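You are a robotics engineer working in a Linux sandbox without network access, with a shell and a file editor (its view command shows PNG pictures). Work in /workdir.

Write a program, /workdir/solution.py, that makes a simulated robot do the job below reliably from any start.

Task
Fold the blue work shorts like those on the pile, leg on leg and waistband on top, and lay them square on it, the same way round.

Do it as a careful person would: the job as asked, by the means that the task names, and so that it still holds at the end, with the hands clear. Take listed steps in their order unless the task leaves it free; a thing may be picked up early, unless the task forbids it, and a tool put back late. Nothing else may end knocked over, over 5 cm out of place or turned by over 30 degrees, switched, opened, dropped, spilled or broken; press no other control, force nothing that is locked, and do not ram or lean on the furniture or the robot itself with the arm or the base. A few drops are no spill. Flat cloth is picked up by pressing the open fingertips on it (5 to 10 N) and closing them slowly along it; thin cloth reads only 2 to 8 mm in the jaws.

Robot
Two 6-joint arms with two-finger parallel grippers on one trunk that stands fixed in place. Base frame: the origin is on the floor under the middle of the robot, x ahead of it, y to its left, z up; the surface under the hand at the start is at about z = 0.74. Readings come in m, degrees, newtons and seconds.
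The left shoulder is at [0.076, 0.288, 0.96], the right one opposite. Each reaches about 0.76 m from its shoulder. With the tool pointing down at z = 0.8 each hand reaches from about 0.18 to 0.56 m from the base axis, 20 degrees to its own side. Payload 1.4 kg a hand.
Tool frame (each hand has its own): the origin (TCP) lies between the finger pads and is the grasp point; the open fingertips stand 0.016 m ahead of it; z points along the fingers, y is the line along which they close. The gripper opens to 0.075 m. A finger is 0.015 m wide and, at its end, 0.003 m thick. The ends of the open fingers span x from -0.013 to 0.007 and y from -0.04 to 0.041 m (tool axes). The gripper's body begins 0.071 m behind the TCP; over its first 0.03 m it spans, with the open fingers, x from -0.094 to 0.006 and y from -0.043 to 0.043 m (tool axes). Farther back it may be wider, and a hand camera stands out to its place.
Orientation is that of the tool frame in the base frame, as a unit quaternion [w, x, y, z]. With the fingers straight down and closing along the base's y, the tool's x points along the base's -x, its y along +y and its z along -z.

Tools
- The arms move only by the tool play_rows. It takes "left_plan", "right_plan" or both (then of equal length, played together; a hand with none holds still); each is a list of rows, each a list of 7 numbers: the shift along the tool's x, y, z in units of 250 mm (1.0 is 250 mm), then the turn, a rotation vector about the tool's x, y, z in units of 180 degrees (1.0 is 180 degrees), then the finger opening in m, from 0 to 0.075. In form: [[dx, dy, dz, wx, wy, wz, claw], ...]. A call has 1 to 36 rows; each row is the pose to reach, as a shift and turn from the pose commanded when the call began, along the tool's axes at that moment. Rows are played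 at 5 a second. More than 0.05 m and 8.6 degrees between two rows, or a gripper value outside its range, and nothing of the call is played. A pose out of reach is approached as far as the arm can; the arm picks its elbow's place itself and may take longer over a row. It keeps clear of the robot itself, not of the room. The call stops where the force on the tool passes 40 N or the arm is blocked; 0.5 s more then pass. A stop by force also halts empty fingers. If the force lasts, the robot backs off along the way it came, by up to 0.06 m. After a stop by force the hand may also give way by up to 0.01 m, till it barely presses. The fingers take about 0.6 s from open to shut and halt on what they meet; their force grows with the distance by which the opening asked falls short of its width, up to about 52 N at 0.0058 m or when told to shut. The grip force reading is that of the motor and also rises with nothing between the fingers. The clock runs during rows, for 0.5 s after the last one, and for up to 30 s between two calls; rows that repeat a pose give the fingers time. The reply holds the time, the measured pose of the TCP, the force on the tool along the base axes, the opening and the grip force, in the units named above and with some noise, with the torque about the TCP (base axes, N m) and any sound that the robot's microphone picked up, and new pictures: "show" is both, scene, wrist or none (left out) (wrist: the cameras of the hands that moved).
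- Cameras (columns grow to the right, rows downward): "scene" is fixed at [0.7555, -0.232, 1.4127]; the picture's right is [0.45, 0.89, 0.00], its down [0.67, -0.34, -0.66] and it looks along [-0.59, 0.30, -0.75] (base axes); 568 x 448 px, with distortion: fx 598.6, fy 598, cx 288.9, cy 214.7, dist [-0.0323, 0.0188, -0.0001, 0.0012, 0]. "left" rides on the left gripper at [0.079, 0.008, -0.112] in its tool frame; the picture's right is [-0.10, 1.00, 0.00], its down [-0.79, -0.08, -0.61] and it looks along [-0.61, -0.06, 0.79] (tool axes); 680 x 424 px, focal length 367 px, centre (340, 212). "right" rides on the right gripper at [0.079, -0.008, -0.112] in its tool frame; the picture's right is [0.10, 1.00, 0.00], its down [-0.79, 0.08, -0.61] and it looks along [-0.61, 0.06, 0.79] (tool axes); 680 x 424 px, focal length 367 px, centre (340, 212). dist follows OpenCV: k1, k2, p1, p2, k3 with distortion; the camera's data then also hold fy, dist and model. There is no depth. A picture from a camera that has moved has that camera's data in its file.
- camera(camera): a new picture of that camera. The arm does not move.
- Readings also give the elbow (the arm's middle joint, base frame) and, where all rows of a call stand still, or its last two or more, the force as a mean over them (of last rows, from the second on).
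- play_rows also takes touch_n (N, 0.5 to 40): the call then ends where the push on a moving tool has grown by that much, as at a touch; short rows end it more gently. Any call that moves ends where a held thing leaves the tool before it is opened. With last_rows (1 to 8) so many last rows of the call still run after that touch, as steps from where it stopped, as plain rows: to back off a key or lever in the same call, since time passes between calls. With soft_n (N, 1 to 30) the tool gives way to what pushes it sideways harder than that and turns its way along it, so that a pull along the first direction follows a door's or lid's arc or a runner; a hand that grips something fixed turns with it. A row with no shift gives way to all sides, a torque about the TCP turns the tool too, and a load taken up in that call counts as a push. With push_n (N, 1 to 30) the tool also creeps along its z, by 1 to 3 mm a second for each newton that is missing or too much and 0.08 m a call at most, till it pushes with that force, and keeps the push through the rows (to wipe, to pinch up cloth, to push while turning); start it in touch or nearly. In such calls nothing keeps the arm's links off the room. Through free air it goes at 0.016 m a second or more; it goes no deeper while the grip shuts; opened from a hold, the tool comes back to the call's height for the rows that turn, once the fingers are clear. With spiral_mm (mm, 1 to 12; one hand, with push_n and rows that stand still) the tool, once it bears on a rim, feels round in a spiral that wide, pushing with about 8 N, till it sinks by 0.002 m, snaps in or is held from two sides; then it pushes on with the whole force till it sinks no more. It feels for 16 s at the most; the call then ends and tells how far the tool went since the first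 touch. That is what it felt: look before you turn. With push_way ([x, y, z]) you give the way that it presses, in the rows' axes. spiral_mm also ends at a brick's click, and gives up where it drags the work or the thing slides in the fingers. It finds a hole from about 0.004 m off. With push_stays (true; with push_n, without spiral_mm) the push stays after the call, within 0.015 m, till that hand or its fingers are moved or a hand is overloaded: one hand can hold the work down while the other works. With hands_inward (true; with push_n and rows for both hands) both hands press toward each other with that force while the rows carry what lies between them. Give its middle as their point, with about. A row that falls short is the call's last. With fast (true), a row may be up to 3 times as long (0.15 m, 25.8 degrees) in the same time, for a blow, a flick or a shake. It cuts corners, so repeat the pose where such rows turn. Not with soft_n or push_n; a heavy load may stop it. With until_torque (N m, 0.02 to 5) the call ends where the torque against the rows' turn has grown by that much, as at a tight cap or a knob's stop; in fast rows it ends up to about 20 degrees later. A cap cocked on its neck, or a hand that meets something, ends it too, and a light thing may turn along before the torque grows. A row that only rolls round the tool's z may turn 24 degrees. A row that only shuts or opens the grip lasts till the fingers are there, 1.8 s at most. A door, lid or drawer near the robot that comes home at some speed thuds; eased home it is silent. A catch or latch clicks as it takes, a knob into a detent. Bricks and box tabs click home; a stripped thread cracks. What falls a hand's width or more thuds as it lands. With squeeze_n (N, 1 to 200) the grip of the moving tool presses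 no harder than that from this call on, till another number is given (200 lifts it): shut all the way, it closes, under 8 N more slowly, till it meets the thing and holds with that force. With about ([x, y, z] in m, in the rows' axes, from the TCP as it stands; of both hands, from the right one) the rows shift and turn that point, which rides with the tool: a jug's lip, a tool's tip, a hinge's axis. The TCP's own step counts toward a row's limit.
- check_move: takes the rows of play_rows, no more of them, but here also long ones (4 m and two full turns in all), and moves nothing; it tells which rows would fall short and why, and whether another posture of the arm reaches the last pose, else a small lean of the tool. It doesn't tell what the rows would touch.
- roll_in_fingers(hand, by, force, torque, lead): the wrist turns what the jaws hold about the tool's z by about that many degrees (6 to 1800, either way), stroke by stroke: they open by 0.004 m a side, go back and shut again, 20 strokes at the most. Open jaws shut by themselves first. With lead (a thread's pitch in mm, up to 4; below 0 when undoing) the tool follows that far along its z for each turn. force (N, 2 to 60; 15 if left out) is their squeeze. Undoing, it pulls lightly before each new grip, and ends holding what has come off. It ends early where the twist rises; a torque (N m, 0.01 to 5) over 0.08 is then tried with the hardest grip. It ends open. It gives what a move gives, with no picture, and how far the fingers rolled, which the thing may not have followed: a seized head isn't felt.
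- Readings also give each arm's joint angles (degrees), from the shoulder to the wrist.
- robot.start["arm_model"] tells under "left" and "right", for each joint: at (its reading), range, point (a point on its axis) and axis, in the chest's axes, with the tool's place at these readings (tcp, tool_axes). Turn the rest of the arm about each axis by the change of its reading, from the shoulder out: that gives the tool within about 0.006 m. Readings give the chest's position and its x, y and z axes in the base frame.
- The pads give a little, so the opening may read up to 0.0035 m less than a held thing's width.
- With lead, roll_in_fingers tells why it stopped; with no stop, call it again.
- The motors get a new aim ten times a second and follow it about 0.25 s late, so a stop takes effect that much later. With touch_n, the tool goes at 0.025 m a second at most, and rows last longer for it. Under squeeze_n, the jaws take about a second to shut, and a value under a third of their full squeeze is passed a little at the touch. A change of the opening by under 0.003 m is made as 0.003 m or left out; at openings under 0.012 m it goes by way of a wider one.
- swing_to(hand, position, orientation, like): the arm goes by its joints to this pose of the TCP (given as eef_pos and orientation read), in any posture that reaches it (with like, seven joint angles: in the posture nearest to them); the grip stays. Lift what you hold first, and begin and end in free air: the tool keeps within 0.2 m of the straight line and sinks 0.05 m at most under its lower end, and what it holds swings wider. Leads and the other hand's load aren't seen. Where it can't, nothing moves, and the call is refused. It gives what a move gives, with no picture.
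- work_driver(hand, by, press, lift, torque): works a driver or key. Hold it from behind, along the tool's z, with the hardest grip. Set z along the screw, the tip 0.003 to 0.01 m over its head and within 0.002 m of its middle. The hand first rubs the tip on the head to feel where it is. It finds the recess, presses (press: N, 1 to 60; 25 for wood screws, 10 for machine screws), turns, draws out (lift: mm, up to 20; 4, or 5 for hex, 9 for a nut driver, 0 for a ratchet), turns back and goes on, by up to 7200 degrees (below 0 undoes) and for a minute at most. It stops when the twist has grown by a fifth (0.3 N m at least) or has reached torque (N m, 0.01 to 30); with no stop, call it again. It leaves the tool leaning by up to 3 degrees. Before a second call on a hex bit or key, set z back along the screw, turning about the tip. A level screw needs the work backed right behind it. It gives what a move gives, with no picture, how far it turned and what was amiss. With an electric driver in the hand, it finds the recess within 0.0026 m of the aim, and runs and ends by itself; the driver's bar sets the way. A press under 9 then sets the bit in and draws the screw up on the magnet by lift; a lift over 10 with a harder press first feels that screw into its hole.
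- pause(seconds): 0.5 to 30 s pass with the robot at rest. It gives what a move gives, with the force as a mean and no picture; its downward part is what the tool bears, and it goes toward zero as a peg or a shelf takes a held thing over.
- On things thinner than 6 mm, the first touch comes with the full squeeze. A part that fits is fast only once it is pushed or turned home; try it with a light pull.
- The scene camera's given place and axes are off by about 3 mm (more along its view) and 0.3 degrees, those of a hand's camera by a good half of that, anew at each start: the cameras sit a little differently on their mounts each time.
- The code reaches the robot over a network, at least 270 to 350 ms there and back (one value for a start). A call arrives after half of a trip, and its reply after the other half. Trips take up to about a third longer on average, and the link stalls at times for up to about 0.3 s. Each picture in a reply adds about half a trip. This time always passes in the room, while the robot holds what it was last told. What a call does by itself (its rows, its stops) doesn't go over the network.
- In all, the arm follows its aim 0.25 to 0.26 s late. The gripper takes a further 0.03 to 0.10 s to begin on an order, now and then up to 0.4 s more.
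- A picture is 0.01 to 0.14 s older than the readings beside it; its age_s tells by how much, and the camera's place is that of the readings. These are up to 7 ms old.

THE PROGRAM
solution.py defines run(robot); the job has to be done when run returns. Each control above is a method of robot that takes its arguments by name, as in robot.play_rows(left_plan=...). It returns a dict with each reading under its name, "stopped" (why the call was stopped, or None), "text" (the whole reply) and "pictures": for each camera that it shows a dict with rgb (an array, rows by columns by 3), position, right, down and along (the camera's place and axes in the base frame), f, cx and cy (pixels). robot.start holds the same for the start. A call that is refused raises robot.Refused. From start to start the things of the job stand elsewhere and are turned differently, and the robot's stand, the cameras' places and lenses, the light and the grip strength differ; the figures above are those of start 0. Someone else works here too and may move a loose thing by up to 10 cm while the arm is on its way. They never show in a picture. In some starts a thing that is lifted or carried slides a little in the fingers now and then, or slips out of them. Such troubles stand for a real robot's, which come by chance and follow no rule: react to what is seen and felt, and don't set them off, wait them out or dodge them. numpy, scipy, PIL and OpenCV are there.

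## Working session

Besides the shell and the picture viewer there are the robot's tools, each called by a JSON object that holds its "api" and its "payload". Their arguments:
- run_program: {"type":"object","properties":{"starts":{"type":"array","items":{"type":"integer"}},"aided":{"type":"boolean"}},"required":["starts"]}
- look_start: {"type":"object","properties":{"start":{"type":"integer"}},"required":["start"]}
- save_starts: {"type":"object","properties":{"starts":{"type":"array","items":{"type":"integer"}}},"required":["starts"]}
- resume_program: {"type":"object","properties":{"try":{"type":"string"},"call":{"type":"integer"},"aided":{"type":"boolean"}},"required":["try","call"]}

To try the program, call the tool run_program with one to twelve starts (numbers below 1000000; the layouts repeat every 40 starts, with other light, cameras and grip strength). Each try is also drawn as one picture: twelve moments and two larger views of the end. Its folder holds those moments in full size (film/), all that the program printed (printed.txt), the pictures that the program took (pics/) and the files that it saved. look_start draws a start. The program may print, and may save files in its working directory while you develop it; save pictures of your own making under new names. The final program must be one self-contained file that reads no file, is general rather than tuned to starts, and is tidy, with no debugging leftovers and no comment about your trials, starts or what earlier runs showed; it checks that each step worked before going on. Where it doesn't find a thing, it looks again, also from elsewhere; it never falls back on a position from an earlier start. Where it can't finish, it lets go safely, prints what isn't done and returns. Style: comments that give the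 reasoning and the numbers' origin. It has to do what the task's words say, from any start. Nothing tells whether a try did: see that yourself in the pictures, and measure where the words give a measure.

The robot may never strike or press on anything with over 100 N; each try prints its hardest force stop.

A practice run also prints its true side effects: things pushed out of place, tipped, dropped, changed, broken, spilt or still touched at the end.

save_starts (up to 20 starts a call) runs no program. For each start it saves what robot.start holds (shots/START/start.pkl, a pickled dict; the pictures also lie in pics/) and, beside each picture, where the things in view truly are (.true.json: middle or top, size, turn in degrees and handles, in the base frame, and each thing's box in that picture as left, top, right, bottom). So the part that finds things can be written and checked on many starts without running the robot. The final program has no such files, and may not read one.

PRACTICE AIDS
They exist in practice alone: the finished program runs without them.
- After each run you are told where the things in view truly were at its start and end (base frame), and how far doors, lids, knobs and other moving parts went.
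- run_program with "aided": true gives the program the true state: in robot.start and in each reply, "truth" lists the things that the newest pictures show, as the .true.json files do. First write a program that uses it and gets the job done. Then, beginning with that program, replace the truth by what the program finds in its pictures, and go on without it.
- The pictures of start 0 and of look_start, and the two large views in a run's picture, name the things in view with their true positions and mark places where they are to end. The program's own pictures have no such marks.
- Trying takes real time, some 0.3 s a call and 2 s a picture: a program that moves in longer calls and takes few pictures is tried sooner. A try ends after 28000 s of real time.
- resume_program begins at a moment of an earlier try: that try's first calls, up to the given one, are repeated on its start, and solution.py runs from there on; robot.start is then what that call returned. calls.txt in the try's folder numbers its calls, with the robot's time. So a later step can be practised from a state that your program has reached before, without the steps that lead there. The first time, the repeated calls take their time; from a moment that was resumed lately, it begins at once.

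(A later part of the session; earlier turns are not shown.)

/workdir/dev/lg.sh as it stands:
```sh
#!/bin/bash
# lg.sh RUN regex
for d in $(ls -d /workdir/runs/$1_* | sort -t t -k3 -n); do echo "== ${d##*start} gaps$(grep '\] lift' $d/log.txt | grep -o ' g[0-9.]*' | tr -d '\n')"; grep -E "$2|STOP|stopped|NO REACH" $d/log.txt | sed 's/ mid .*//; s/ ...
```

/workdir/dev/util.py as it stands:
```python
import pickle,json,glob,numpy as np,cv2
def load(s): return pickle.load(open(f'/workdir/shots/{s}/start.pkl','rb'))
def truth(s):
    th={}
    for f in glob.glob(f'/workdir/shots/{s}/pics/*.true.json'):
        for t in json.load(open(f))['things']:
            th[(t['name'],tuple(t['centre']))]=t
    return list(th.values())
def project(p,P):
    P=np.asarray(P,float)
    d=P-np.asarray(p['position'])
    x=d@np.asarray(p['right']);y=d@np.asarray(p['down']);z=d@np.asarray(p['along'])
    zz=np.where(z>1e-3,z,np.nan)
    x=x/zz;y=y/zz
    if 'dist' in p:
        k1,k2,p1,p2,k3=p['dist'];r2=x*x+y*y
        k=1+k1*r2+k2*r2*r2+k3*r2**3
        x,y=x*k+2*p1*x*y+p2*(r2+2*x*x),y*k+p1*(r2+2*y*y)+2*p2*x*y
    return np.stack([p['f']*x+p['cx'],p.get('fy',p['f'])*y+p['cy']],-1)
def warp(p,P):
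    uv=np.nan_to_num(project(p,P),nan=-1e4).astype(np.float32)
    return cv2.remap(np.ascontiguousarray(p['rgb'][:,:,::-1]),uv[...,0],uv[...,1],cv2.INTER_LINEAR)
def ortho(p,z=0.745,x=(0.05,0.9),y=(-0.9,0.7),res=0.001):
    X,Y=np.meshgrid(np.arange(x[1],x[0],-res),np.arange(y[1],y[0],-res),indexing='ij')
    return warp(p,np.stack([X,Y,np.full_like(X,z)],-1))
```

```bash
cd /workdir/d2; cat p3_move.py p4_steps.py
```

```text
# ---------------------------------------------------------------- moving

TIP = vec(-0.003, 0, 0.016)       # middle of the fingertips in the tool frame, from the task
STIFFNESS = vec(80, 80, 80, 11, 11, 11)   # N m / rad of the joints, from presses on the table
JOINTS = [0, 1, 3, 4, 5, 6]       # the third of the seven readings is no joint

# A waypoint: fingertip place, tool orientation, opening, force on the cloth. None keeps a value.
Way = namedtuple("Way", "tip axes gap force", defaults=(None,) * 4)


class Arm:
    """Kinematics from the robot's arm model, and the arm's errors once they are known."""

    def __init__(self, model, chest):
        self.at = np.radians(model["at"])[JOINTS]
        self.points = np.array(model["point"])[JOINTS] + chest
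        self.axes = np.array(model["axis"])[JOINTS]
        self.axes /= np.linalg.norm(self.axes, axis=1)[:, None]
        self.tcp = np.array(model["tcp"]) + chest
        self.tool = Rotation.from_matrix(np.array(model["tool_axes"]).T).as_matrix()
        self.least, self.most = np.radians(np.array(model["range"])[JOINTS] + (3, -3)).T
        self.least[2] = np.radians(35)
        self.error = np.zeros(12)

    def forward(self, angles):
        """The TCP, the tool's axes and the Jacobian (turn, then shift)."""
        turn, shift, points, axes = np.eye(3), np.zeros(3), [], []
        for point, axis, change in zip(self.points, self.axes, angles - self.at):
            points.append(turn @ point + shift)
            axes.append(turn @ axis)
            joint = rotation(axis * change)
            turn, shift = turn @ joint, shift + turn @ (point - joint @ point)
        tcp = turn @ self.tcp + shift
        return tcp, turn @ self.tool, np.hstack([axes, np.cross(axes, tcp - np.array(points))]).T

    def bearing(self, place):
        return heading_of(place - self.points[0])

    def inverse(self, tcp, axes, angles=None):
        """Joint angles for a pose, elbow up, and whether they reach it."""
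        if angles is None:
            angles = np.radians([self.bearing(tcp) * self.axes[0, 2], 25, 90, 55, 90, 0])
        scale = np.repeat([0.3, 1.0], 3)
        for _ in range(40):
            now, tool, jacobian = self.forward(angles)
            miss = scale * np.r_[cv2.Rodrigues(axes @ tool.T)[0][:, 0], tcp - now]
            if np.linalg.norm(miss) < 3e-4:
                return angles, True
            jacobian *= scale[:, None]
            step = jacobian.T @ np.linalg.solve(jacobian @ jacobian.T + 1e-4 * np.eye(6), miss)
            step = np.clip(angles + step * min(1, 0.5 / np.abs(step).max()), self.least, self.most) - angles
            if np.abs(step).max() < 1e-4:
                break
            angles = angles + step
        return angles, False

    def reaching(self, tip, axes, heading=None):
        """The orientation, leaned outward no more than it takes for the fingertips to get there."""
        heading = self.bearing(tip) if heading is None else heading
        for tilt in range(0, 76, 3):
            leaned = lean(tilt, heading) @ axes
            if self.inverse(tip - leaned @ TIP, leaned)[1]:
                return leaned
        raise Failed(f"{np.round(tip, 2)} is out of reach")


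class Bot:
    """The robot, moved by true fingertip poses and with corrected cameras."""

    def __init__(self, robot):
        self.robot, self.reply = robot, robot.start
        chest = np.array(robot.start["chest position"])
        self.arms = {hand: Arm(robot.start["arm_model"][hand], chest) for hand in HANDS}
        self.commanded, self.goal, self.lens = {}, {}, {}
        for hand in HANDS:
            tcp, axes = self.reading(hand)
            self.lens[hand] = (robot.start["pictures"][hand]["position"] - tcp) @ axes - TIP
            self.adopt(hand, min(self.gap(hand), 0.075))

    def gap(self, hand):
        return float(self.reply[hand + "_finger_gap"])

    def angles(self, hand):
        return np.radians(self.reply[hand + "_joint angles"])[JOINTS]

    def reading(self, hand):
        w, x, y, z = self.reply[hand + "_orientation"]
        return np.array(self.reply[hand + "_eef_pos"]), Rotation.from_quat([x, y, z, w]).as_matrix()

    def fingertips(self, hand):
        """Where the fingertips truly are, and the tool's true axes."""
        arm, (tcp, axes) = self.arms[hand], self.reading(hand)
        twist = arm.forward(self.angles(hand))[2] @ arm.error[:6]
        axes = rotation(twist[:3]) @ axes
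        return tcp + twist[3:] + axes @ TIP, axes

    def adopt(self, hand, gap):
        """Take the measured pose as the commanded one, as the robot does after a stop."""
        self.commanded[hand] = self.reading(hand)
        self.goal[hand] = Way(*self.fingertips(hand), gap, ZERO)

    def view(self, camera, picture=None):
        picture = self.reply["pictures"][camera] if picture is None else picture
        if camera not in HANDS:
            return View(picture)
        arm, (tcp, axes) = self.arms[camera], self.reading(camera)
        lever = np.zeros((6, 12))
        lever[:, :6] = arm.forward(self.angles(camera))[2]
        lever[:3, 6:9] = lever[3:, 9:] = axes
        lever[3:, 6:9] = np.cross(axes.T, tcp - picture["position"]).T
        view = View(picture, camera, tcp, lever)
        view.correct(lever @ arm.error)
        return view

    def _interpolate(self, ways, step, turn):
        """Waypoints of one or both hands, cut into equally many rows."""
        rows = {hand: [self.goal[hand]] for hand in ways}
        for together in zip(*ways.values()):
            legs, count = [], 1
            for hand, way in zip(ways, together):
                a = rows[hand][-1]
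                b = Way(*(old if new is None else new for old, new in zip(a, way)))
                swing, load = rotation_vector(a.axes.T @ b.axes), np.linalg.norm(b.force - a.force)
                angle = np.linalg.norm(swing)
                count = max(count, (np.linalg.norm(b.tip - a.tip) + 0.016 * angle + 0.004 * load) / step,
                            (np.degrees(angle) + 0.8 * load) / turn)
                legs.append((hand, a, b, swing))
            for hand, a, b, swing in legs:
                for t in np.linspace(0, 1, int(np.ceil(count)) + 1)[1:]:
                    rows[hand].append(Way(a.tip + t * (b.tip - a.tip), a.axes @ rotation(t * swing),
                                          a.gap + t * (b.gap - a.gap), a.force + t * (b.force - a.force)))
        return {hand: row[1:] for hand, row in rows.items()}

    def _commands(self, hand, rows):
        """The poses to ask for: less the arm's errors, plus the joints' give under the force."""
        arm, angles, poses = self.arms[hand], self.angles(hand), []
        for tip, axes, gap, force in rows:
            tcp = tip - axes @ TIP
            angles = arm.inverse(tcp, axes, angles)[0]
            jacobian = arm.forward(angles)[2]
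            give = jacobian.T @ np.r_[np.cross(axes @ TIP, force), force] / STIFFNESS
            twist = jacobian @ (give - arm.error[:6])
            poses.append((tcp + twist[3:], rotation(twist[:3]) @ axes, gap))
        return poses

    def move(self, step=0.045, turn=7.8, look=False, **ways):
        """Move one or both hands through waypoints; with look, return their views at the end."""
        rows = self._interpolate({hand: way + [Way()] * look for hand, way in ways.items()}, step, turn)
        poses = {hand: self._commands(hand, row) for hand, row in rows.items()}
        count = len(next(iter(rows.values())))
        for first in range(0, count, 36):
            last, call = min(first + 36, count), {}
            for hand in ways:
                tcp, axes = self.commanded[hand]
                call[hand + "_plan"] = [
                    np.r_[(p - tcp) @ axes / 0.25, rotation_vector(axes.T @ r) / np.pi, gap].tolist()
                    for p, r, gap in poses[hand][first:last]]
            if look and last == count:
                call["show"] = "wrist"
            self.reply = self.robot.play_rows(**call)
            trouble = self.reply["stopped"] or ("out of reach" in self.reply["text"] and "out of reach")
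            for hand in ways:
                self.commanded[hand], self.goal[hand] = poses[hand][last - 1][:2], rows[hand][last - 1]
                if trouble:
                    self.adopt(hand, self.goal[hand].gap)
            if trouble:
                raise Failed(f"a move was stopped: {trouble}")
        return [self.view(hand) for hand in ways] if look else None

    def travel(self, look=False, **targets):
        """Go through free air with all joints turning evenly, which keeps every pose within reach."""
        ends, ways = {}, {}
        for hand, target in targets.items():
            goal = self.goal[hand]
            target = Way(*(old if new is None else new for old, new in zip(goal._replace(force=ZERO), target)))
            ends[hand] = [self.arms[hand].inverse(w.tip - w.axes @ TIP, w.axes)[0] for w in (goal, target)], target
        count = max(int(np.degrees(np.abs(b - a).max()) / 20) + 1 for (a, b), _ in ends.values())
        for hand, ((a, b), target) in ends.items():
            ways[hand] = []
            for k in np.arange(1, count) / count:
                tcp, axes, _ = self.arms[hand].forward(a + k * (b - a))
                gap = self.goal[hand].gap + k * (target.gap - self.goal[hand].gap)
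                ways[hand].append(Way(tcp + axes @ TIP, axes, gap, ZERO))
            ways[hand].append(target)
        return self.move(look=look, **ways)


# ---------------------------------------------------------------- skills

PARKED = {hand: Way(vec(0.3, 0.36 * side, 0.95), pointing_down(-65 * side, 3), 0.0) for hand, side in SIDE.items()}


def resting(place, axes, gap, height):
    """The fingertips' middle when their lowest edge is at a height above the table."""
    return vec(place[0], place[1], TABLE + height + 0.01 * abs(axes[2, 0]) + gap / 2 * abs(axes[2, 1]))


def reach(bot, hand, tip, axes, gap=None, force=None, heading=None):
    return Way(tip, bot.arms[hand].reaching(tip, axes, heading), gap, force)


def viewpoint(bot, hand, place, heading, tilt=0.0, height=0.34):
    """The pose that puts a hand's camera over a place; shut fingers hide least."""
    axes = pointing_down(heading, tilt)
    return reach(bot, hand, vec(place[0], place[1], TABLE + height) - axes @ bot.lens[hand], axes, 0.0)


def look_from_both_sides(bot, place, apart=0.27):
    return bot.travel(look=True, **{hand: viewpoint(bot, hand, place + vec(-0.065, side * apart, 0), -78 * side)
                                    for hand, side in SIDE.items()})


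def look_down(bot, place):
    """Two views from nearly straight above, by the right hand, so that the fingers hide different parts."""
    bearing, views = bot.arms["right"].bearing(place), []
    now = heading_of(-bot.goal["right"].axes[:, 0])
    for heading in sorted((bearing - 70, bearing + 70), key=lambda h: abs(h - now)):
        spot = place - 0.04 * toward(bearing) - 0.05 * toward(heading)
        views += bot.travel(look=True, right=viewpoint(bot, "right", spot, heading, -22, 0.36))
    return views


def pinch(bot, hand, place, axes, gap, shift, force, depth, lift=0.03):
    """Press the open fingertips on the cloth, shut them along it, lift, and return the gap."""
    press = up(-force)
    bot.travel(**{hand: Way(resting(place, axes, gap, depth + 0.06), axes, gap)})
    bot.move(0.02, **{hand: [Way(resting(place, axes, gap, depth + 0.022)), Way(resting(place, axes, gap, depth)),
                             Way(force=press), Way()]})
    for _ in range(3):
        done = 1 - bot.gap(hand) / gap
        ways = [Way(resting(place + k * shift, axes, gap * (1 - k), depth), axes, gap * (1 - k), press)
                for k in np.arange(1, 9) / 8 if k > done + 0.05 or k == 1]
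        try:
            bot.move(**{hand: ways + [Way()]})
            break
        except Failed:
            continue
    bot.move(0.02, **{hand: [Way(gap=0.0, force=ZERO), Way(bot.goal[hand].tip + up(lift))]})
    return bot.gap(hand)


def gliding(bot, hand, start, end, heading, turn, gap, force, height):
    """Waypoints that come down on the cloth, slide it along under a press, and rise again."""
    along = (end - start) / (np.linalg.norm(end - start) + 0.005)
    ways = []
    for k in np.linspace(0, 1, 4):
        place, facing = start + k * (end - start), heading + k * turn
        axes = bot.arms[hand].reaching(resting(place, np.eye(3), 0, height + 0.03) + 0.01 * toward(facing),
                                       pointing_down(facing), facing)
        ways.append(Way(resting(place, axes, gap, height), axes, gap, up(-force) + 0.3 * force * along))
    first, last = ways[0], ways[-1]
    above = first._replace(tip=first.tip + up(0.06), force=ZERO)
    return above, ([Way(first.tip), Way(force=up(-force))] + ways
                   + [Way(force=up(-force)), Way(force=ZERO), Way(last.tip + up(0.06))])


def glide(bot, hand, start, end, turn=0.0, gap=0.07, force=10, height=0.008):
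    heading = bot.arms[hand].bearing((start + end) / 2) - turn / 2
    above, ways = gliding(bot, hand, start, end, heading, turn, gap, force, height)
    bot.travel(**{hand: above})
    bot.move(0.025, **{hand: ways})


def stroke(bot, start, end):
    glide(bot, "right", start, end, gap=0.0, force=K["stroke"], height=0.008)


# ---------------------------------------------------------------- steps

def survey(bot):
    views = [bot.view(camera) for camera in HANDS + ("scene",)]
    middle = search(views, FLAT, Frame((0.22, 0), 0), 0.24, 30, 0.03)(0.25, 0)[1] / 2
    for x, y, z, heading, tilt in ((0.22, 0.22, 0.985, 0, -8), (0.42, 0.28, 0.955, -75, 0), (0.5, 0.22, 0.865, -10, 8)):
        views += bot.move(look=True, **{hand: [Way(vec(x, middle + side * y, z), pointing_down(side * heading, tilt), 0.075)]
                                        for hand, side in SIDE.items()})
    flat, errors = calibrate(views, search(views, FLAT, Frame((0.22, 0), 0), 0.24, 30, 0.03))
    for hand in HANDS:
        bot.arms[hand].error = errors[hand]
        bot.goal[hand] = Way(*bot.fingertips(hand), 0.075, ZERO)
    note("flat", flat, support(views, FLAT, flat))
    return flat


def bring_to_left_hand(bot, flat):
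    goal = Frame((0.19, 0.185), flat.heading - 3)
    above, ways = {}, {}
    for hand, spot, force, lag in (("left", (0.22, 0.2), 9, 0.012), ("right", (0.23, -0.13), 8, 0.0)):
        start, end = flat(*spot), goal(*spot) + lag * goal.v
        first, last = bot.arms[hand].bearing(start), bot.arms[hand].bearing(end)
        above[hand], ways[hand] = gliding(bot, hand, start, end, first, last - first, 0.05, force, 0.004)
    bot.travel(**above)
    bot.move(0.025, **ways)
    views = bot.travel(look=True, left=Way(goal(0.03, 0.15, 0.23), pointing_down(0, -6), 0.0),
                       right=Way(goal(0.06, -0.25, 0.23), pointing_down(25, -4), 0.0))
    flat, seen = locate(views, FLAT, goal)
    note("slid", flat, seen)
    waist = fit(views, WAIST, flat)
    note("waist", waist, support(views, WAIST, waist))
    return waist


def fold_waist(bot, waist):
    gap, axes = 0.04, pointing_down(waist.heading, -20)
    bot.travel(right=Way(vec(0.33, -0.25, 0.95), pointing_down(35)))
    note("gap", pinch(bot, "left", waist(0.022, 0.177), axes, gap, -gap / 2 * waist.v, 8, 0.003))
    radius = 0.152
    arc = [waist(0.022 - K["wback"] * k, radius * np.cos(k * np.pi) - K["wover"] * k, 0.014 + 0.7 * radius * np.sin(k * np.pi))
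           for k in np.arange(1, 7) / 6]
    bot.move(0.03, left=[reach(bot, "left", tip, axes, heading=-90) for tip in arc])
    tip, out = arc[-1], -waist.v
    axes = bot.arms["left"].reaching(tip + 0.05 * out + up(0.05), axes, -90)
    bot.move(0.025, left=[Way(tip + 0.012 * out, gap=0.03), Way(), Way(tip + 0.05 * out + up(0.004), axes),
                          Way(tip + 0.05 * out + up(0.07))])
    note("W", waist)


def fold_leg(bot, waist):
    gap, inset = K["hgap"], K["hdu"]
    guess = waist.at(0.2, 0.245, 53).at(-0.48, -0.314)
    views = bot.travel(look=True, left=Way(guess(0.44, 0.28, 0.13), pointing_down(guess.heading), 0.075),
                       right=viewpoint(bot, "right", waist(0.25, -0.36), 30, 0, 0.32))
    corner, seen = locate(views[:1], HEM_CORNER, guess, 0.1, 25)
    note("corner", corner, seen)
    leg, seen = locate(views[1:], LEGS, waist, 0.1, 15)
    note("leg", leg, seen)
    bot.travel(right=PARKED["right"])
    note("gap", pinch(bot, "left", corner(0.48 - inset, 0.311 - gap / 2), pointing_down(corner.heading), gap, ZERO, 12, 0.002))
    start, end = resting(bot.goal["left"].tip, np.eye(3), 0, 0.014), leg(0.48 - inset, -0.311 + gap - K["hover"], 0.014)
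    middle, top = (start + end) / 2, waist(0.27, -0.03, 0.16)
    bot.move(0.035, left=[
        reach(bot, "left", middle + (start - middle) * np.cos(k * np.pi) + (top - middle) * np.sin(k * np.pi),
              pointing_down(corner.heading + (leg.heading - corner.heading) * min(1, 1.3 * k)))
        for k in np.arange(1, 9) / 8])
    clear = end - 0.03 * leg.v + vec(-0.012, 0, 0.004)
    bot.move(0.025, left=[Way(end - 0.008 * leg.v, gap=0.03), Way(), reach(bot, "left", clear, pointing_down(leg.heading)),
                          Way(clear + vec(-0.03, 0.02, 0.07))])
    half, seen = locate(look_from_both_sides(bot, leg(0.26, -0.14)), HALF, leg)
    note("half", half, seen)
    return half


def smooth_and_advance(bot, half):
    if K["stroke"] >= 0:
        stroke(bot, half(0.43, -0.24), half(0.455, -0.34))
        stroke(bot, half(0.33, -0.235), half(0.335, -0.325))
        note("stroked", half)
    bot.travel(right=PARKED["right"])
    ahead = max(0.01, 0.26 - half(0, -0.1)[0])
    glide(bot, "left", half(0.3, -0.14), half(0.3 + ahead, -0.14), gap=0.05, force=8)
    half = half.at(ahead, 0)
    if K["stroke"] >= 0:
        bot.travel(left=PARKED["left"])
        stroke(bot, half(0.07, -0.125), half(0.0, -0.22))
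    views = look_from_both_sides(bot, half(0.2, -0.13))
    half, seen = locate(views, HALF, half)
    note("half2", half, seen)
    band = fit(views, BAND, half)
    note("band", band, support(views, BAND, band))
    return half, band


def fold_band(bot, half, band):
    gap, inset, across, high = K["bgap"], K["bin"], K["bv"], 0.2
    axes = pointing_down(half.heading - 90)
    place = band(inset + gap / 2, across)
    bot.travel(right=viewpoint(bot, "right", half(0.2, -0.44), 65, -5, 0.33))
    note("gap", pinch(bot, "left", place, axes, gap, gap / 2 * half.u, 16, 0.006, 0.04))
    held, across = inset + gap, half.local(place)[1]
    back = (K["back"] - half(0, across)[0]) / half.u[0]
    aside = across + K["side"] * (0.14 - back)

    def through(frame, points):
        return [reach(bot, "left", frame(u, v, z), lean(tilt, frame.heading) @ axes, heading=frame.heading)
                for u, v, z, tilt in points]
    bot.move(0.03, left=through(half, [(held + 0.02, across, 0.7 * high, 0),
                                       (min(held, back + 0.05), (across + aside) / 2, high, 0), (back, aside, high, 0)]))
    views = bot.move(look=True, right=[Way()])
    legs, seen = locate(views, LEGS, half.at(back + 0.32 - 0.48, 0.02), 0.08, 20)
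    note("legs", legs, seen)
    land, v = 0.48 + K["overhang"] - held, K["bv"] + K["left"]
    bot.move(0.03, left=through(legs, [(land - 0.2, v, 0.97 * high, 0), (land - 0.1, v, 0.8 * high, -5),
                                       (land - 0.03, v, 0.45 * high, -10), (land, v, 0.03, -15)]))
    a, b, c = through(legs, [(land + 0.01, v, 0.028, -10), (land + held + 0.01, v, K["sweep"], 0), (land + held + 0.01, v, 0.09, 0)])
    bot.move(0.02, left=[a._replace(gap=0.035), Way(), b, c])
    guess = legs.at(0.48 - 0.194, -0.005)
    packet, seen = locate(look_from_both_sides(bot, guess(0.13, -0.15)), PACKET, guess)
    note("packet", packet, seen)
    return packet
```

```bash
cd /workdir/d2; cat dev.py x1.py mk.sh lg.sh ov.py off.py dry.py
```

```text
# ================= development hooks
import pickle, time, sys
np.set_printoptions(precision=3, suppress=True, linewidth=200)
D = dict(n=0, bot=None, f=None, t0=time.time(), tag='start')
def log(*a):
    if D['f'] is None: D['f'] = open('log.txt', 'w')
    print(*a, file=D['f'], flush=True)
def truth_line(frame=None):
    T = [t for t in D['bot'].reply.get('truth', []) if 'own_corners' in t]
    if not T: return ''
    t = T[0]; c = np.array(t['own_corners'] + [t['neck']]); c = frame.local(c) if frame else c
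    return ' '.join(n + '(' + ' '.join(f'{v*1000:.0f}' for v in p) + ')' for n, p in zip(['HR', 'HL', 'WL', 'WR', 'N'], c)) + f" top {(t['top_z']-TABLE)*1000:.0f}"
def note(tag, *a):
    if isinstance(a[0], Frame):
        f = a[0]; log('N', tag, f'({f.origin[0]*1000:.0f} {f.origin[1]*1000:.0f} {f.heading:.1f})', *[np.round(x, 2) for x in a[1:]], truth_line(f))
    else: log('N', tag, *[np.round(x * 1000, 1) for x in a])
_move, _view, _init = Bot.move, Bot.view, Bot.__init__
def caller():
    f = sys._getframe(2); names = []
    while f and f.f_code.co_name != 'run': names.append(f.f_code.co_name); f = f.f_back
    return [n for n in names if n[0] != '<' and n not in ('move', 'travel', 'finish', 'work')][::-1] or ['run']
def init(s, robot): D['bot'] = s; _init(s, robot)
def move(s, *a, **k):
    who = '/'.join(caller())
    try: return _move(s, *a, **k)
    except Failed as e: log('STOP', who, e, [l[-110:] for l in s.reply['text'].split('\n') if 'out of reach' in l]); raise
    finally:
        L = s.reply; o = f"[{L['clock']:.1f}|{time.time()-D['t0']:.0f}] {who}"
        for h in HANDS:
            if h in k:
                p, R = s.fingertips(h); g = s.goal[h]
                o += f" |{h[0]} {(p*1000).round().astype(int)} e{((p-g[0])*1000).round().astype(int)} F{np.round(L[h+'_wrist_force']).astype(int)} g{s.gap(h)*1000:.1f} q{np.degrees(s.angles(h)).round().astype(int)}"
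        log(' '.join(o.split())); t = truth_line()
        if t: log('     T', t)
def view(s, camera, picture=None):
    p = dict(s.reply['pictures'][camera] if picture is None else picture); v = _view(s, camera, picture)
    p['read'] = {k: x for k, x in s.reply.items() if k not in ('pictures', 'text', 'arm_model')}; p['cam'] = camera
    p['x'] = {h: s.arms[h].error.copy() for h in HANDS}
    p['true'] = dict(position=v.position, right=v.axes[0], down=v.axes[1], along=v.axes[2], **{k: p[k] for k in ('f', 'cx', 'cy', 'fy', 'dist') if k in p})
    pickle.dump(p, open(f"s{D['n']:03d}_{caller()[0].replace('_','')}_{camera[0]}.pkl", 'wb')); D['n'] += 1
    return v
Bot.move, Bot.view, Bot.__init__ = move, view, init
def which(robot):
    p = robot.start['pictures']['scene']['position']
    return min(CAMS, key=lambda k: np.linalg.norm(p - CAMS[k]))
CAMS={0: [0.7555, -0.232, 1.4127], 1: [0.4045, -0.463, 1.2572], 2: [0.4606, 0.5437, 1.2472], 3: [0.7337, -0.2835, 1.3886], 4: [0.4949, -0.4308, 1.3885], 5: [0.7251, -0.1928, 1.4084], 6: [0.5762, 0.4464, 1.3377], 7: [0.7176, -0.0756, 1.4279], 8: [0.6766, 0.3034, 1.4343], 9: [0.6815, 0.3466, 1.3492], 10: [0.5276, 0.4488, 1.2386], 11: [0.5954, -0.2213, 1.4485], 12: [0.533, -0.3794, 1.3516], 13: [0.7742, -0.2322, 1.348], 14: [0.7764, 0.3582, 1.3573], 15: [0.724, -0.4007, 1.2767], 16: [0.7516, -0.2441, 1.3524], 17: [0.6566, -0.4385, 1.266], 18: [0.343, -0.5406, 1.2425], 19: [0.1811, 0.4306, 1.2875], 20: [0.6014, 0.49, 1.2361], 21: [0.7225, -0.2263, 1.4123], 22: [0.7752, 0.2765, 1.2538], 23: [0.6866, -0.2126, 1.426], 24: [0.7625, -0.2795, 1.3359], 25: [0.3643, -0.4901, 1.3105], 26: [0.7112, -0.0929, 1.4329], 27: [0.7393, 0.1721, 1.393], 28: [0.5204, -0.5512, 1.2726], 29: [0.7507, -0.0714, 1.4484], 30: [0.175, 0.4827, 1.3447], 31: [0.7277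, 0.0308, 1.4196], 32: [0.6134, 0.3824, 1.4318], 33: [0.762, 0.0506, 1.3926], 34: [0.5904, 0.423, 1.352], 35: [0.3162, 0.4825, 1.2478], 36: [0.8115, -0.2736, 1.3633], 37: [0.7288, 0.0605, 1.4269], 38: [0.7726, 0.0211, 1.3855], 39: [0.7008, -0.2787, 1.343]}
PILES={0: (0.446, -0.565, -101.0), 1: (0.381, -0.431, -101.0), 2: (0.376, -0.523, -94.0), 3: (0.398, -0.614, -81.0), 4: (0.372, -0.513, -93.0), 5: (0.382, -0.572, -75.0), 6: (0.388, -0.521, -95.0), 7: (0.412, -0.501, -89.0), 8: (0.441, -0.465, -77.0), 9: (0.402, -0.512, -90.0), 10: (0.395, -0.617, -88.0), 11: (0.333, -0.494, -89.0), 13: (0.4, -0.506, -89.0), 14: (0.452, -0.412, -73.0), 21: (0.425, -0.629, -88.0), 23: (0.407, -0.531, -91.0), 24: (0.39, -0.56, -107.0), 26: (0.401, -0.494, -97.0), 29: (0.417, -0.55, -81.0), 30: (0.401, -0.491, -96.0), 31: (0.366, -0.589, -93.0), 32: (0.403, -0.397, -91.0), 33: (0.336, -0.47, -88.0), 34: (0.425, -0.456, -86.0), 39: (0.434, -0.422, -80.0)}

K = dict(stroke=2, wback=0.018, wover=0.006, hgap=0.045, hdu=0.03, hover=0.004, bgap=0.07, bin=0.01, bv=-0.11, back=0.25, side=0.14,
         overhang=0.062, left=0.0, sweep=0.016, how='corner', pgap=0.06, pin=0.005, pforce=12, lift=0.065, turn=60)
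def see_pile(bot, P):
    V = look_down(bot, P(0.13, -0.15)); f, s = locate(V, PACKET.raised(0.012), P); note('pile', P, P.local(f.origin)[:2] * 1000, f.heading - P.heading, s)
def see_on_pile(bot, P, tag):
    V = look_down(bot, P(0.13, -0.15)); f, s = locate(V, PACKET.raised(0.032), P); note(tag, P, P.local(f.origin)[:2] * 1000, f.heading - P.heading, s)
    log('N piles', [(t['centre'], t['yaw']) for t in bot.reply.get('truth', []) if 'folded' in t['name']])
    return f
def slide_packet(bot, packet, goal, spot=(0.09, -0.15)):
    glide(bot, 'right', packet(*spot), goal(*spot), turn=goal.heading - packet.heading)
def see_packet(bot, guess):
    f, s = locate(look_down(bot, guess(0.13, -0.15)), PACKET, guess, 0.06, 15); note('slid2', f, s); return f
def take(bot, packet, v):
    gap = K['pgap']; place = packet(K['pin'] + gap / 2, v)
    axes = bot.arms['right'].reaching(place + gap / 2 * packet.u + up(0.05), pointing_down(packet.heading - 85), packet.heading - 60)
    note('gap', pinch(bot, 'right', place, axes, gap, gap / 2 * packet.u, K['pforce'], 0.012)); note('taken', packet)
    return K['pin'] + gap
def drop(bot, end, held, v):
    ax = pointing_down(end.heading - 80); R = lambda p, g=None: reach(bot, 'right', p, ax, g)
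    bot.move(0.02, right=[R(end(held - 0.01, v, 0.052), 0.035), Way(), R(end(held - 0.05, v, 0.06)), R(end(held - 0.05, v, 0.13))])
def transfer(bot, packet, P):
    how = K['how']
    if how == 'corner':
        d = toward(P.heading + 54); goal = Frame(P.origin + 0.4 * d, P.heading); slide_packet(bot, packet, goal); packet = see_packet(bot, goal)
        v = -0.252; held = take(bot, packet, v); end = Frame(P.origin - 0.025 * d, P.heading); e = end(held, v); s = bot.goal['right'].tip; ax = pointing_down(P.heading - 80)
        bot.move(0.03, right=[reach(bot, 'right', p, ax) for p in (s - 0.02 * d + up(0.025), e + 0.27 * d + up(K['lift']), e + 0.12 * d + up(K['lift']), e + up(0.052))]); note('dragged', P)
        drop(bot, end, held, v); f = see_on_pile(bot, P, 'on')
        glide(bot, 'right', P(0.11, -0.15), P(0.11 + 0.02, -0.15 + 0.02), turn=-6, height=0.04, force=K.get('gforce', 10))
    elif how == 'mid':
        a = P.heading + K['turn']; end = Frame(P(0.125, -0.145), a).at(-0.125, 0.145); goal = end.at(0.36, 0)
        c = (0.125, -0.145); slide_packet(bot, packet, Frame(goal(*c), packet.heading).at(-c[0], -c[1]), c)
        glide(bot, 'right', goal(*c), goal(*c), turn=a - packet.heading); packet = see_packet(bot, goal)
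        v = -0.14; held = take(bot, packet, v); ax = pointing_down(a - 80); end2 = end.at(-0.02, 0)
        bot.move(0.03, right=[reach(bot, 'right', p, ax) for p in (packet(held - 0.02, v, K['lift']), end(held + 0.12, v, K['lift']), end2(held, v, 0.052))]); note('dragged', end)
        drop(bot, end2, held, v); see_on_pile(bot, end, 'on')
        glide(bot, 'right', P(*c), P(*c), turn=-K['turn'], height=0.04, force=K.get('gforce', 10))
    else:
        goal = Frame((0.4, P.origin[1] + 0.34), P.heading); slide_packet(bot, packet, goal); packet = see_packet(bot, goal)
        v = -0.14; held = take(bot, packet, v); ax = pointing_down(P.heading - 80); R = lambda p: reach(bot, 'right', p, ax)
        bot.move(0.035, right=[R(packet(0.12, v, 0.14)), R(packet(0.16, v - 0.03, 0.24)), R(P(0.22, v + 0.15, 0.27)), R(P(0.24, v, 0.26)), Way(), Way(), Way()]); note('hung', P)
        bot.move(0.025, right=[R(P(0.21, v, 0.2)), R(P(0.13, v, 0.14)), R(P(held - 0.02, v, 0.052))]); note('dragged', P)
        drop(bot, P.at(-0.02, 0), held, v); see_on_pile(bot, P, 'on')
        glide(bot, 'right', P(0.11, -0.15), P(0.11 + 0.02, -0.15 + 0.02), turn=-6, height=0.04, force=K.get('gforce', 10))
    note('pushed', P)
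def final(bot, P): see_on_pile(bot, P, 'end')
def run(robot):
    k = which(robot); bot = Bot(robot); x, y, a = PILES[k]; P = Frame((x, y), a + 90).at(-0.127, 0.167)
    K.update({0: dict(how='corner', left=0.025), 2: dict(how='mid', stroke=4), 3: dict(how='corner', stroke=0, left=0.025, pgap=0.075, pforce=16), 4: dict(how='hang', hgap=0.04),
              5: dict(how='mid', lift=0.09, stroke=4, hgap=0.04, gforce=6), 6: dict(how='corner', stroke=2, left=0.025, pgap=0.045, pin=-0.004, lift=0.12, gforce=6), 7: dict(how='mid', pgap=0.045, stroke=1, turn=75, sweep=0.012),
              9: dict(how='hang', pgap=0.045, stroke=3, sweep=0.012), 11: dict(how='mid', turn=90, pgap=0.075, pforce=16, stroke=-1), 13: dict(how='corner', pin=-0.015, pgap=0.06, left=0.025, stroke=3, gforce=14)}[k])
    try:
        flat = survey(bot); waist = bring_to_left_hand(bot, flat); fold_waist(bot, waist); half = fold_leg(bot, waist)
        half, band = smooth_and_advance(bot, half); packet = fold_band(bot, half, band)
        bot.travel(left=PARKED['left']); see_pile(bot, P); transfer(bot, packet, P); final(bot, P)
    except Failed as e: log('N failed', e)
#!/bin/bash
cd /workdir/d2; cat p1_base.py p2_see.py p3_move.py p4_steps.py "$@" > ../solution.py; python3 -m py_compile ../solution.py && date
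#!/bin/bash
# lg.sh RUN regex [starts]
for d in $(ls -d /workdir/runs/$1_* | sort -t t -k3 -n); do s=${d##*start}; if [ -n "$3" ] && ! [[ ",$3," == *",$s,"* ]]; then continue; fi
echo "== $s gaps$(grep '^N gap' $d/log.txt | cut -c6- | tr -d '\n')"; grep -E "^N ($2)|STOP|failed" $d/log.txt | sed 's/^N //' | cut -c1-170; done
# ov.py RUN starts cols x0,x1,y0,y1,res,z tag[:i-j]...   (pile-relative y if y0,y1 given with P prefix)
from off import *
a=sys.argv[4];rel=a[0]=='P';a=list(map(float,a.lstrip('P').split(',')));ims=[]
exec(open('/workdir/dev/piles.txt').read())
for d in dirs(sys.argv[1],sys.argv[2]):
    b=Bot(FakeRobot(num(d)));x,y=np.array(a[0:2]),np.array(a[2:4])
    if rel:
        l=[l for l in open(d+'/log.txt') if l.startswith('N pile ')][-1].split('(')[1].split(')')[0].split();c=Frame((float(l[0])/1000,float(l[1])/1000),float(l[2]))(0.127,-0.15);x=x+c[0];y=y+c[1]
    for t in sys.argv[5:]:
        tag,*sl=t.split(':');fs=sorted(glob.glob(f'{d}/s???_{tag}_[lr].pkl'))
        if sl: fs=fs[slice(*[int(v) if v else None for v in sl])]
        if not fs: ims.append(np.zeros((10,10,3),np.uint8));continue
        im=ortho([oldview(b,f) for f in fs],[pickle.load(open(f,'rb'))['rgb'] for f in fs],x,y,a[4],a[5]);ims.append(label(im,f'{num(d)} {t}'))
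grid(ims,int(sys.argv[3]))
import pickle,glob,os,sys,json,time
for f in ('p1_base.py','p2_see.py','p3_move.py'): exec(open('/workdir/d2/'+f).read())
np.set_printoptions(precision=3,suppress=True,linewidth=200)
def dirs(run,which='all'):
    ds=sorted(glob.glob(f'/workdir/runs/{run}_*'),key=lambda d:int(d.split('start')[1].split('_')[0]))
    return ds if which=='all' else [glob.glob(f'/workdir/runs/{run}_*start{s}')[0] for s in str(which).split(',')]
def num(d): return int(d.split('start')[1].split('_')[0])
class FakeRobot:
    def __init__(s,k): s.start=pickle.load(open(f'/workdir/shots/{k%40}/start.pkl','rb'))
def oldview(b,f,err=True):
    p=pickle.load(open(f,'rb'));b.reply=p['read']
    if err:
        for h in HANDS: b.arms[h].error=p['x'][h]
    return b.view(p['cam'],p)
def views(b,d,tag,err=True,cams='lr'): return [oldview(b,f,err) for f in sorted(glob.glob(f'{d}/s???_{tag}_[{cams}].pkl'))]
def shorts(b): return [t for t in b.reply['truth'] if 'own_corners' in t][0]
def tframe(b):
    c=np.array(shorts(b)['own_corners']);return Frame((c[2]+c[3])/2,heading_of(c[2]-c[3])-90)
def diff(a,t): return np.round(np.r_[t.local(a.origin)[:2]*1000,a.heading-t.heading],1)
def ortho(V,pics,x,y,res,z):
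    X,Y=np.meshgrid(np.arange(x[1],x[0],-res),np.arange(y[1],y[0],-res),indexing='ij');P=np.stack([X,Y,np.full_like(X,TABLE+z)],-1)
    best=np.zeros(X.shape);out=np.zeros(X.shape+(3,),np.uint8)
    for v,rgb in zip(V,pics):
        s=(P-v.position)@v.axes.T;uv=(s[...,:2]/np.maximum(s[...,2:],1e-3)*v.focal+v.centre).clip(-9,9999).astype(np.float32)
        im=cv2.remap(np.ascontiguousarray(rgb[:,:,::-1]),uv[...,0],uv[...,1],cv2.INTER_LINEAR)
        m=cv2.morphologyEx((v.kind==0).astype(np.uint8),cv2.MORPH_OPEN,np.ones((7,7)));m=cv2.dilate(m,np.ones((5,5)))
        ok=cv2.remap((1-0.95*m).astype(np.float32),uv[...,0],uv[...,1],cv2.INTER_NEAREST)
        d=P-v.position;w=ok*np.abs(d[...,2])/(d**2).sum(-1);k=w>best;out[k]=im[k];best[k]=w[k]
    return np.clip(255*(out/255.)**0.8,0,255).astype(np.uint8)
def dots(im,P,x,y,res,col):
    r=np.rint((x[1]-P[:,0])/res).astype(int);c=np.rint((y[1]-P[:,1])/res).astype(int);k=(r>=0)&(r<im.shape[0])&(c>=0)&(c<im.shape[1]);im[r[k],c[k]]=col
def world(o,f): return f.origin[:2]+o.points@f.axes[:2,:2].T
def grid(ims,cols,out='/workdir/pics/m.jpg'):
    h=max(i.shape[0] for i in ims);w=max(i.shape[1] for i in ims);ims=[np.pad(i,((0,h-i.shape[0]+2),(0,w-i.shape[1]+2),(0,0))) for i in ims]
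    while len(ims)%cols: ims.append(ims[0]*0)
    cv2.imwrite(out,np.vstack([np.hstack(ims[i:i+cols]) for i in range(0,len(ims),cols)]),[cv2.IMWRITE_JPEG_QUALITY,90])
def label(im,t): cv2.putText(im,t,(4,14),0,0.5,(0,0,255),1,cv2.LINE_AA);return im
# kinematic dry run: perfect arm, locate() returns its guess
import inspect,sys,pickle,os,numpy as np
os.makedirs('/tmp/dry',exist_ok=True);os.chdir('/tmp/dry')
src=open('/workdir/solution.py').read()
for k in map(int,sys.argv[1].split(',')):
    G={};exec(src,G);st=pickle.load(open(f'/workdir/shots/{k}/start.pkl','rb'));Rot=G['Rotation']
    class R:
        start=st
        def __init__(s):
            s.arm={h:G['Arm'](st['arm_model'][h],np.array(st['chest position'])) for h in G['HANDS']};s.r=dict(st);s.q={h:s.arm[h].at.copy() for h in s.arm};s.pose={}
            for h in s.arm: w,x,y,z=st[h+'_orientation'];s.pose[h]=(np.array(st[h+'_eef_pos']),Rot.from_quat([x,y,z,w]).as_matrix())
        def play_rows(s,show=None,**k):
            r=s.r=dict(s.r)
            for h in s.arm:
                if h+'_plan' not in k: continue
                rows=np.array(k[h+'_plan']);p0,R0=s.pose[h];pp,RR=p0,R0;bad=[];zs=[p0[2]];assert 1<=len(rows)<=36 and rows[:,6].min()>=0 and rows[:,6].max()<=0.075
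                for row in rows:
                    p=p0+R0@row[:3]*0.25;Q=R0@G['rotation'](row[3:6]*np.pi);d=np.linalg.norm(p-pp);a=np.degrees(np.linalg.norm(G['rotation_vector'](RR.T@Q)))
                    if d>0.05 or a>8.6: print(' ROW too long',round(d,3),round(a,1),r['clock'])
                    q,ok=s.arm[h].inverse(p,Q,s.q[h]);s.q[h]=q;pp,RR=p,Q;e=np.linalg.norm(s.arm[h].forward(q)[0]-p)
                    lim=np.degrees(np.minimum(q-s.arm[h].least,s.arm[h].most-q))
                    if not ok and (e>0.009 or lim[5]<0.1): bad.append((round(e,3),p.round(2).tolist(),np.degrees(q).round().tolist()))
                    zs.append(p[2])
                who=[f.function for f in inspect.stack()[1:9] if f.function not in('move','run','<module>')]
                if bad: print(' noreach',h,len(bad),max(bad),who)
                if 'travel' in who and min(zs)<min(zs[0],zs[-1])-0.01 and min(zs)<0.85: print(' dips',np.round([zs[0],min(zs),zs[-1]],3),who)
                s.pose[h]=(p,Q);x,y,z,w=Rot.from_matrix(Q).as_quat();r[h+'_eef_pos']=p;r[h+'_orientation']=[w,x,y,z];r[h+'_finger_gap']=max(row[6],G.get('DRYGAP',0.008));r[h+'_joint angles']=np.degrees(np.insert(q,2,0))
            r['clock']+=len(rows)/5+0.9;return r
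    rob=R();b=G['Bot'](rob);V=[G['View'](st['pictures'][c]) for c in ('left','right','scene')];flat=G['search'](V,G['FLAT'],G['Frame']((0.22,0),0),0.24,30,0.03);flat=G['Frame'](flat.origin,4)
    G['Bot'].view=lambda s,c,p=None:None;G['search']=lambda *a:flat;G['calibrate']=lambda v,f:(f,{h:np.zeros(12) for h in G['HANDS']});G['support']=lambda *a:1.0
    G['locate']=lambda v,o,g,*a,**k:(g,1.0);G['fit']=lambda v,o,g,*a:g
    print('start',k);G['run'](rob);print('  clock',round(rob.r['clock']),[l for l in open('log.txt') if 'failed' in l])
```

```bash
cd /workdir/d2; ./lg.sh 013 'pile |slid2|on|end|legs|packet' | cut -c1-150
```

```text
== 0 gaps 4.6 2.1 8.4 2.1
legs (41 54 12.9) 0.48 HR(481 -318 2) HL(486 -302 22) WL(148 -187 201) WR(155 -181 157) N(150 -39 172) top 224
packet (320 117 14.6) 0.8 HR(184 -323 2) HL(189 -308 22) WL(276 -176 3) WR(268 -173 25) N(266 7 22) top 35
pile (353 -377 -11.0) [ -8.   -12.21] -1.42 0.89 HR(178 266 2) HL(176 282 22) WL(198 439 3) WR(189 438 25) N(110 599 22) top 35
slid2 (632 -88 -6.1) 0.64 HR(178 -328 2) HL(183 -314 21) WL(269 -179 2) WR(261 -176 25) N(257 5 19) top 35
on (353 -377 -11.0) [-1.87 -1.86] -2.08 0.69 HR(243 -130 33) HL(271 -228 25) WL(297 -93 7) WR(274 -160 47) N(249 26 38) top 83
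end (353 -377 -11.0) [-2.44 -1.66] -1.99 0.69 HR(242 -130 33) HL(272 -227 23) WL(297 -92 5) WR(278 -156 43) N(249 31 34) top 84
== 2 gaps 4.9 3.5 8.7 7.8
legs (44 145 -8.1) 0.3 HR(548 -312 3) HL(545 -283 27) WL(188 -211 199) WR(193 -213 159) N(167 -86 161) top 220
packet (353 92 -8.4) 0.53 HR(225 -306 2) HL(224 -277 27) WL(237 -182 32) WR(122 -185 37) N(112 -54 52) top 54
pile (261 -348 -4.0) [ 0.71 -7.89] -1.98 0.87 HR(262 123 2) HL(263 151 27) WL(284 245 32) WR(169 251 37) N(169 382 52) top 54
slid2 (378 -193 47.6) 0.65 HR(222 -301 2) HL(221 -274 26) WL(235 -178 28) WR(119 -188 23) N(112 -48 52) top 53
on (185 -523 56.0) [38.8  24.04] -10.15 0.45 HR(287 -269 2) HL(246 -264 46) WL(246 -181 46) WR(208 -203 58) N(235 -23 70) top 80
end (261 -348 -4.0) [ 8.22 -3.71] -3.05 0.6 HR(314 -68 2) HL(290 -106 45) WL(225 -76 44) WR(219 -153 47) N(114 3 70) top 97
== 3 gaps 5.0 3.6 7.3 12.0
legs (-0 161 3.5) 0.41 HR(559 -317 3) HL(560 -296 26) WL(213 -199 200) WR(214 -200 166) N(189 -68 162) top 226
packet (324 184 1.2) 0.65 HR(219 -314 3) HL(222 -295 25) WL(249 -160 30) WR(134 -171 29) N(167 -10 71) top 71
pile (246 -469 9.0) [-8.5 -6.5] -1.48 0.8 HR(352 291 3) HL(359 311 25) WL(403 440 30) WR(288 445 29) N(343 600 71) top 71
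slid2 (419 -104 10.5) 0.47 HR(215 -316 3) HL(218 -297 24) WL(246 -161 28) WR(130 -172 29) N(163 -11 71) top 71
on (246 -469 9.0) [-0.98 -2.75] -2.94 0.64 HR(214 -319 18) HL(217 -315 46) WL(257 -182 40) WR(229 -213 52) N(250 -25 62) top 74
end (246 -469 9.0) [-2.11 -2.81] -2.71 0.64 HR(214 -319 18) HL(217 -315 46) WL(257 -181 39) WR(232 -209 50) N(252 -20 60) top 75
== 4 gaps 4.3 3.2 10.5 9.5
legs (2 121 0.1) 0.33 HR(556 -314 3) HL(546 -294 33) WL(216 -192 204) WR(224 -200 145) N(205 -59 160) top 224
packet (319 107 1.9) 0.58 HR(220 -307 3) HL(212 -287 33) WL(238 -175 35) WR(120 -182 29) N(128 -32 59) top 61
pile (254 -340 -3.0) [-5.62 -9.31] -1.11 0.91 HR(287 162 3) HL(277 181 33) WL(294 295 35) WR(177 278 29) N(172 428 59) top 61
slid2 (390 15 -2.4) 0.49 HR(224 -308 2) HL(215 -290 33) WL(239 -176 34) WR(122 -187 26) N(124 -36 58) top 60
on (254 -340 -3.0) [-3.23 -9.49] -1.94 0.73 HR(254 -190 36) HL(260 -249 37) WL(243 -205 45) WR(221 -206 91) N(248 -33 54) top 91
end (254 -340 -3.0) [ -2.86 -10.03] -1.96 0.75 HR(255 -190 36) HL(260 -248 36) WL(242 -204 42) WR(220 -207 90) N(253 -30 50) top 90
== 5 gaps 8.2 3.9 8.6 7.8
STOP fold_leg/pinch a move was stopped: stopped in row 3 (left hand): the held thing left the tool; the commanded pose is now the measured one []
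legs (49 99 -2.9) 0.33 HR(518 -324 4) HL(505 -277 32) WL(173 -173 192) WR(175 -191 150) N(161 -60 153) top 216
packet (438 93 -15.2) 0.53 HR(215 -311 4) HL(202 -265 32) WL(153 -163 51) WR(129 -187 33) N(120 -29 46) top 66
pile (216 -444 15.0) [-3.22 -7.49] 0.29 0.8 HR(383 83 4) HL(394 130 32) WL(403 242 51) WR(370 234 33) N(442 375 46) top 66
slid2 (271 -227 62.4) 0.6 HR(212 -308 4) HL(197 -262 32) WL(144 -168 45) WR(127 -185 22) N(108 -25 39) top 60
on (202 -634 75.0) [-7.06 17.75] 1.25 0.4 HR(288 -261 3) HL(245 -201 58) WL(263 -147 46) WR(229 -178 54) N(239 -3 58) top 73
end (216 -444 15.0) [44.26 43.24] -22.2 0.49 HR(307 -62 2) HL(233 -70 57) WL(196 -28 46) WR(214 -89 46) N(78 20 59) top 82
== 6 gaps 7.6 5.3 7.3 6.9
legs (10 88 4.2) 0.48 HR(535 -322 4) HL(527 -283 33) WL(199 -183 203) WR(202 -181 164) N(194 -49 151) top 223
packet (318 105 6.3) 0.6 HR(200 -326 4) HL(196 -287 34) WL(232 -167 55) WR(132 -174 29) N(119 -15 44) top 58
pile (276 -344 -5.0) [-4.85 -7.65] -0.67 0.87 HR(262 170 4) HL(251 207 34) WL(263 333 55) WR(166 306 29) N(122 459 44) top 58
slid2 (521 -40 -3.9) 0.51 HR(201 -320 3) HL(196 -283 34) WL(226 -158 55) WR(126 -171 29) N(106 -12 43) top 58
on (276 -344 -5.0) [-23.85 -18.28] 4.45 0.53 HR(227 -272 34) HL(214 -251 66) WL(233 -133 38) WR(224 -143 57) N(193 40 37) top 66
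end (276 -344 -5.0) [-18.28 -12.27] 2.42 0.51 HR(227 -272 34) HL(214 -251 66) WL(235 -129 34) WR(229 -139 53) N(193 42 25) top 66
== 7 gaps 4.6 3.2 7.8 1.9
legs (20 168 3.5) 0.44 HR(524 -315 3) HL(520 -301 25) WL(165 -197 196) WR(168 -193 174) N(140 -88 176) top 225
packet (323 177 3.5) 0.65 HR(221 -305 3) HL(216 -292 24) WL(239 -174 18) WR(224 -178 36) N(226 3 25) top 42
pile (282 -336 1.0) [ -1.8  -14.74] -1.5 0.91 HR(284 217 3) HL(279 230 24) WL(296 349 18) WR(281 344 36) N(275 526 25) top 42
slid2 (298 -168 62.3) 0.64 HR(225 -300 3) HL(221 -287 24) WL(243 -170 16) WR(222 -175 32) N(231 4 25) top 40
on (239 -565 76.0) [  7.95 -39.14] 21.69 0.35 HR(324 -252 7) HL(330 -245 32) WL(316 -136 9) WR(276 -163 51) N(284 17 35) top 73
end (282 -336 1.0) [-0.15 -5.8 ] -1.18 0.53 HR(283 12 7) HL(278 21 30) WL(168 39 9) WR(201 -29 48) N(37 51 44) top 73
== 9 gaps 6.1 3.8 10.9 8.6
legs (27 140 -5.6) 0.3 HR(555 -311 3) HL(545 -281 34) WL(205 -201 207) WR(214 -211 155) N(186 -69 163) top 225
packet (336 94 -3.5) 0.58 HR(223 -305 3) HL(215 -278 34) WL(242 -170 36) WR(124 -183 28) N(115 -38 50) top 52
pile (275 -345 0.0) [ -0.83 -10.46] -1.57 0.87 HR(265 121 3) HL(259 149 34) WL(293 255 36) WR(174 249 28) N(174 394 50) top 52
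slid2 (393 5 1.2) 0.47 HR(221 -307 2) HL(212 -282 34) WL(238 -172 35) WR(121 -188 27) N(110 -41 50) top 52
on (275 -345 0.0) [ 0.97 -9.21] -1.1 0.75 HR(224 -75 34) HL(237 -111 33) WL(260 -162 79) WR(225 -188 105) N(230 -13 54) top 109
end (275 -345 0.0) [ 0.19 -7.66] -1.09 0.78 HR(224 -75 34) HL(237 -111 33) WL(262 -161 70) WR(229 -181 98) N(235 0 50) top 99
== 11 gaps 6.9 5.7 9.0 13.5
legs (28 220 -1.1) 0.44 HR(537 -318 4) HL(526 -289 37) WL(184 -192 207) WR(177 -197 178) N(149 -99 163) top 223
packet (328 200 0.3) 0.67 HR(229 -310 3) HL(218 -283 36) WL(243 -168 28) WR(226 -184 38) N(230 -3 29) top 45
pile (203 -329 1.0) [-10.47 -11.77] -1.39 0.91 HR(360 214 3) HL(349 241 36) WL(375 356 28) WR(358 340 38) N(364 521 29) top 45
slid2 (141 -193 77.6) 0.36 HR(227 -312 3) HL(216 -286 36) WL(242 -172 24) WR(221 -192 28) N(234 -14 28) top 38
on (188 -600 91.0) [-5.26 -4.57] -1.3 0.44 HR(269 -294 34) HL(255 -291 53) WL(255 -176 56) WR(198 -216 54) N(240 -47 66) top 76
end (203 -329 1.0) [-3.33 -5.64] -2.32 0.76 HR(276 -5 33) HL(274 -20 52) WL(172 -25 51) WR(224 -128 58) N(73 -25 68) top 86
== 13 gaps 6.1 4.7 10.8 6.5
legs (26 140 -6.0) 0.37 HR(549 -317 4) HL(536 -272 33) WL(202 -196 200) WR(210 -202 153) N(187 -66 159) top 223
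packet (348 114 -10.0) 0.62 HR(217 -314 3) HL(209 -268 33) WL(245 -158 32) WR(128 -174 27) N(118 -27 54) top 56
pile (270 -341 1.0) [-1.44 -7.3 ] -1.23 0.87 HR(239 104 3) HL(240 151 33) WL(296 252 32) WR(178 259 27) N(196 405 54) top 56
slid2 (478 -9 4.3) 0.4 HR(206 -321 3) HL(199 -278 34) WL(235 -165 31) WR(120 -180 27) N(111 -32 54) top 56
on (270 -341 1.0) [-17.57 -12.73] 3.47 0.6 HR(241 -266 32) HL(225 -266 61) WL(233 -140 49) WR(105 -174 59) N(166 -7 99) top 101
end (270 -341 1.0) [-13.56  -7.02] 1.41 0.62 HR(241 -266 32) HL(225 -266 61) WL(233 -140 44) WR(222 -157 64) N(191 28 63) top 70
```

```bash
cd /workdir/d2; python3 ov.py 013 0,3,6,2,7,11,4,9 6 P-0.24,0.24,-0.24,0.24,0.0016,0.03 seepile transfer:-2: final; ls /workdir/runs/013*start0
```

```text
calls.txt
film
film.png
log.txt
pics
printed.txt
s000_survey_l.pkl
s001_survey_r.pkl
s002_survey_s.pkl
s003_survey_l.pkl
s004_survey_r.pkl
s005_survey_l.pkl
s006_survey_r.pkl
s007_survey_l.pkl
s008_survey_r.pkl
s009_bringtolefthand_l.pkl
s010_bringtolefthand_r.pkl
s011_foldleg_l.pkl
s012_foldleg_r.pkl
s013_foldleg_l.pkl
s014_foldleg_r.pkl
s015_smoothandadvance_l.pkl
s016_smoothandadvance_r.pkl
s017_foldband_r.pkl
s018_foldband_l.pkl
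s019_foldband_r.pkl
s020_seepile_r.pkl
s021_seepile_r.pkl
s022_transfer_r.pkl
s023_transfer_r.pkl
s024_transfer_r.pkl
s025_transfer_r.pkl
s026_final_r.pkl
s027_final_r.pkl
solution.py
```

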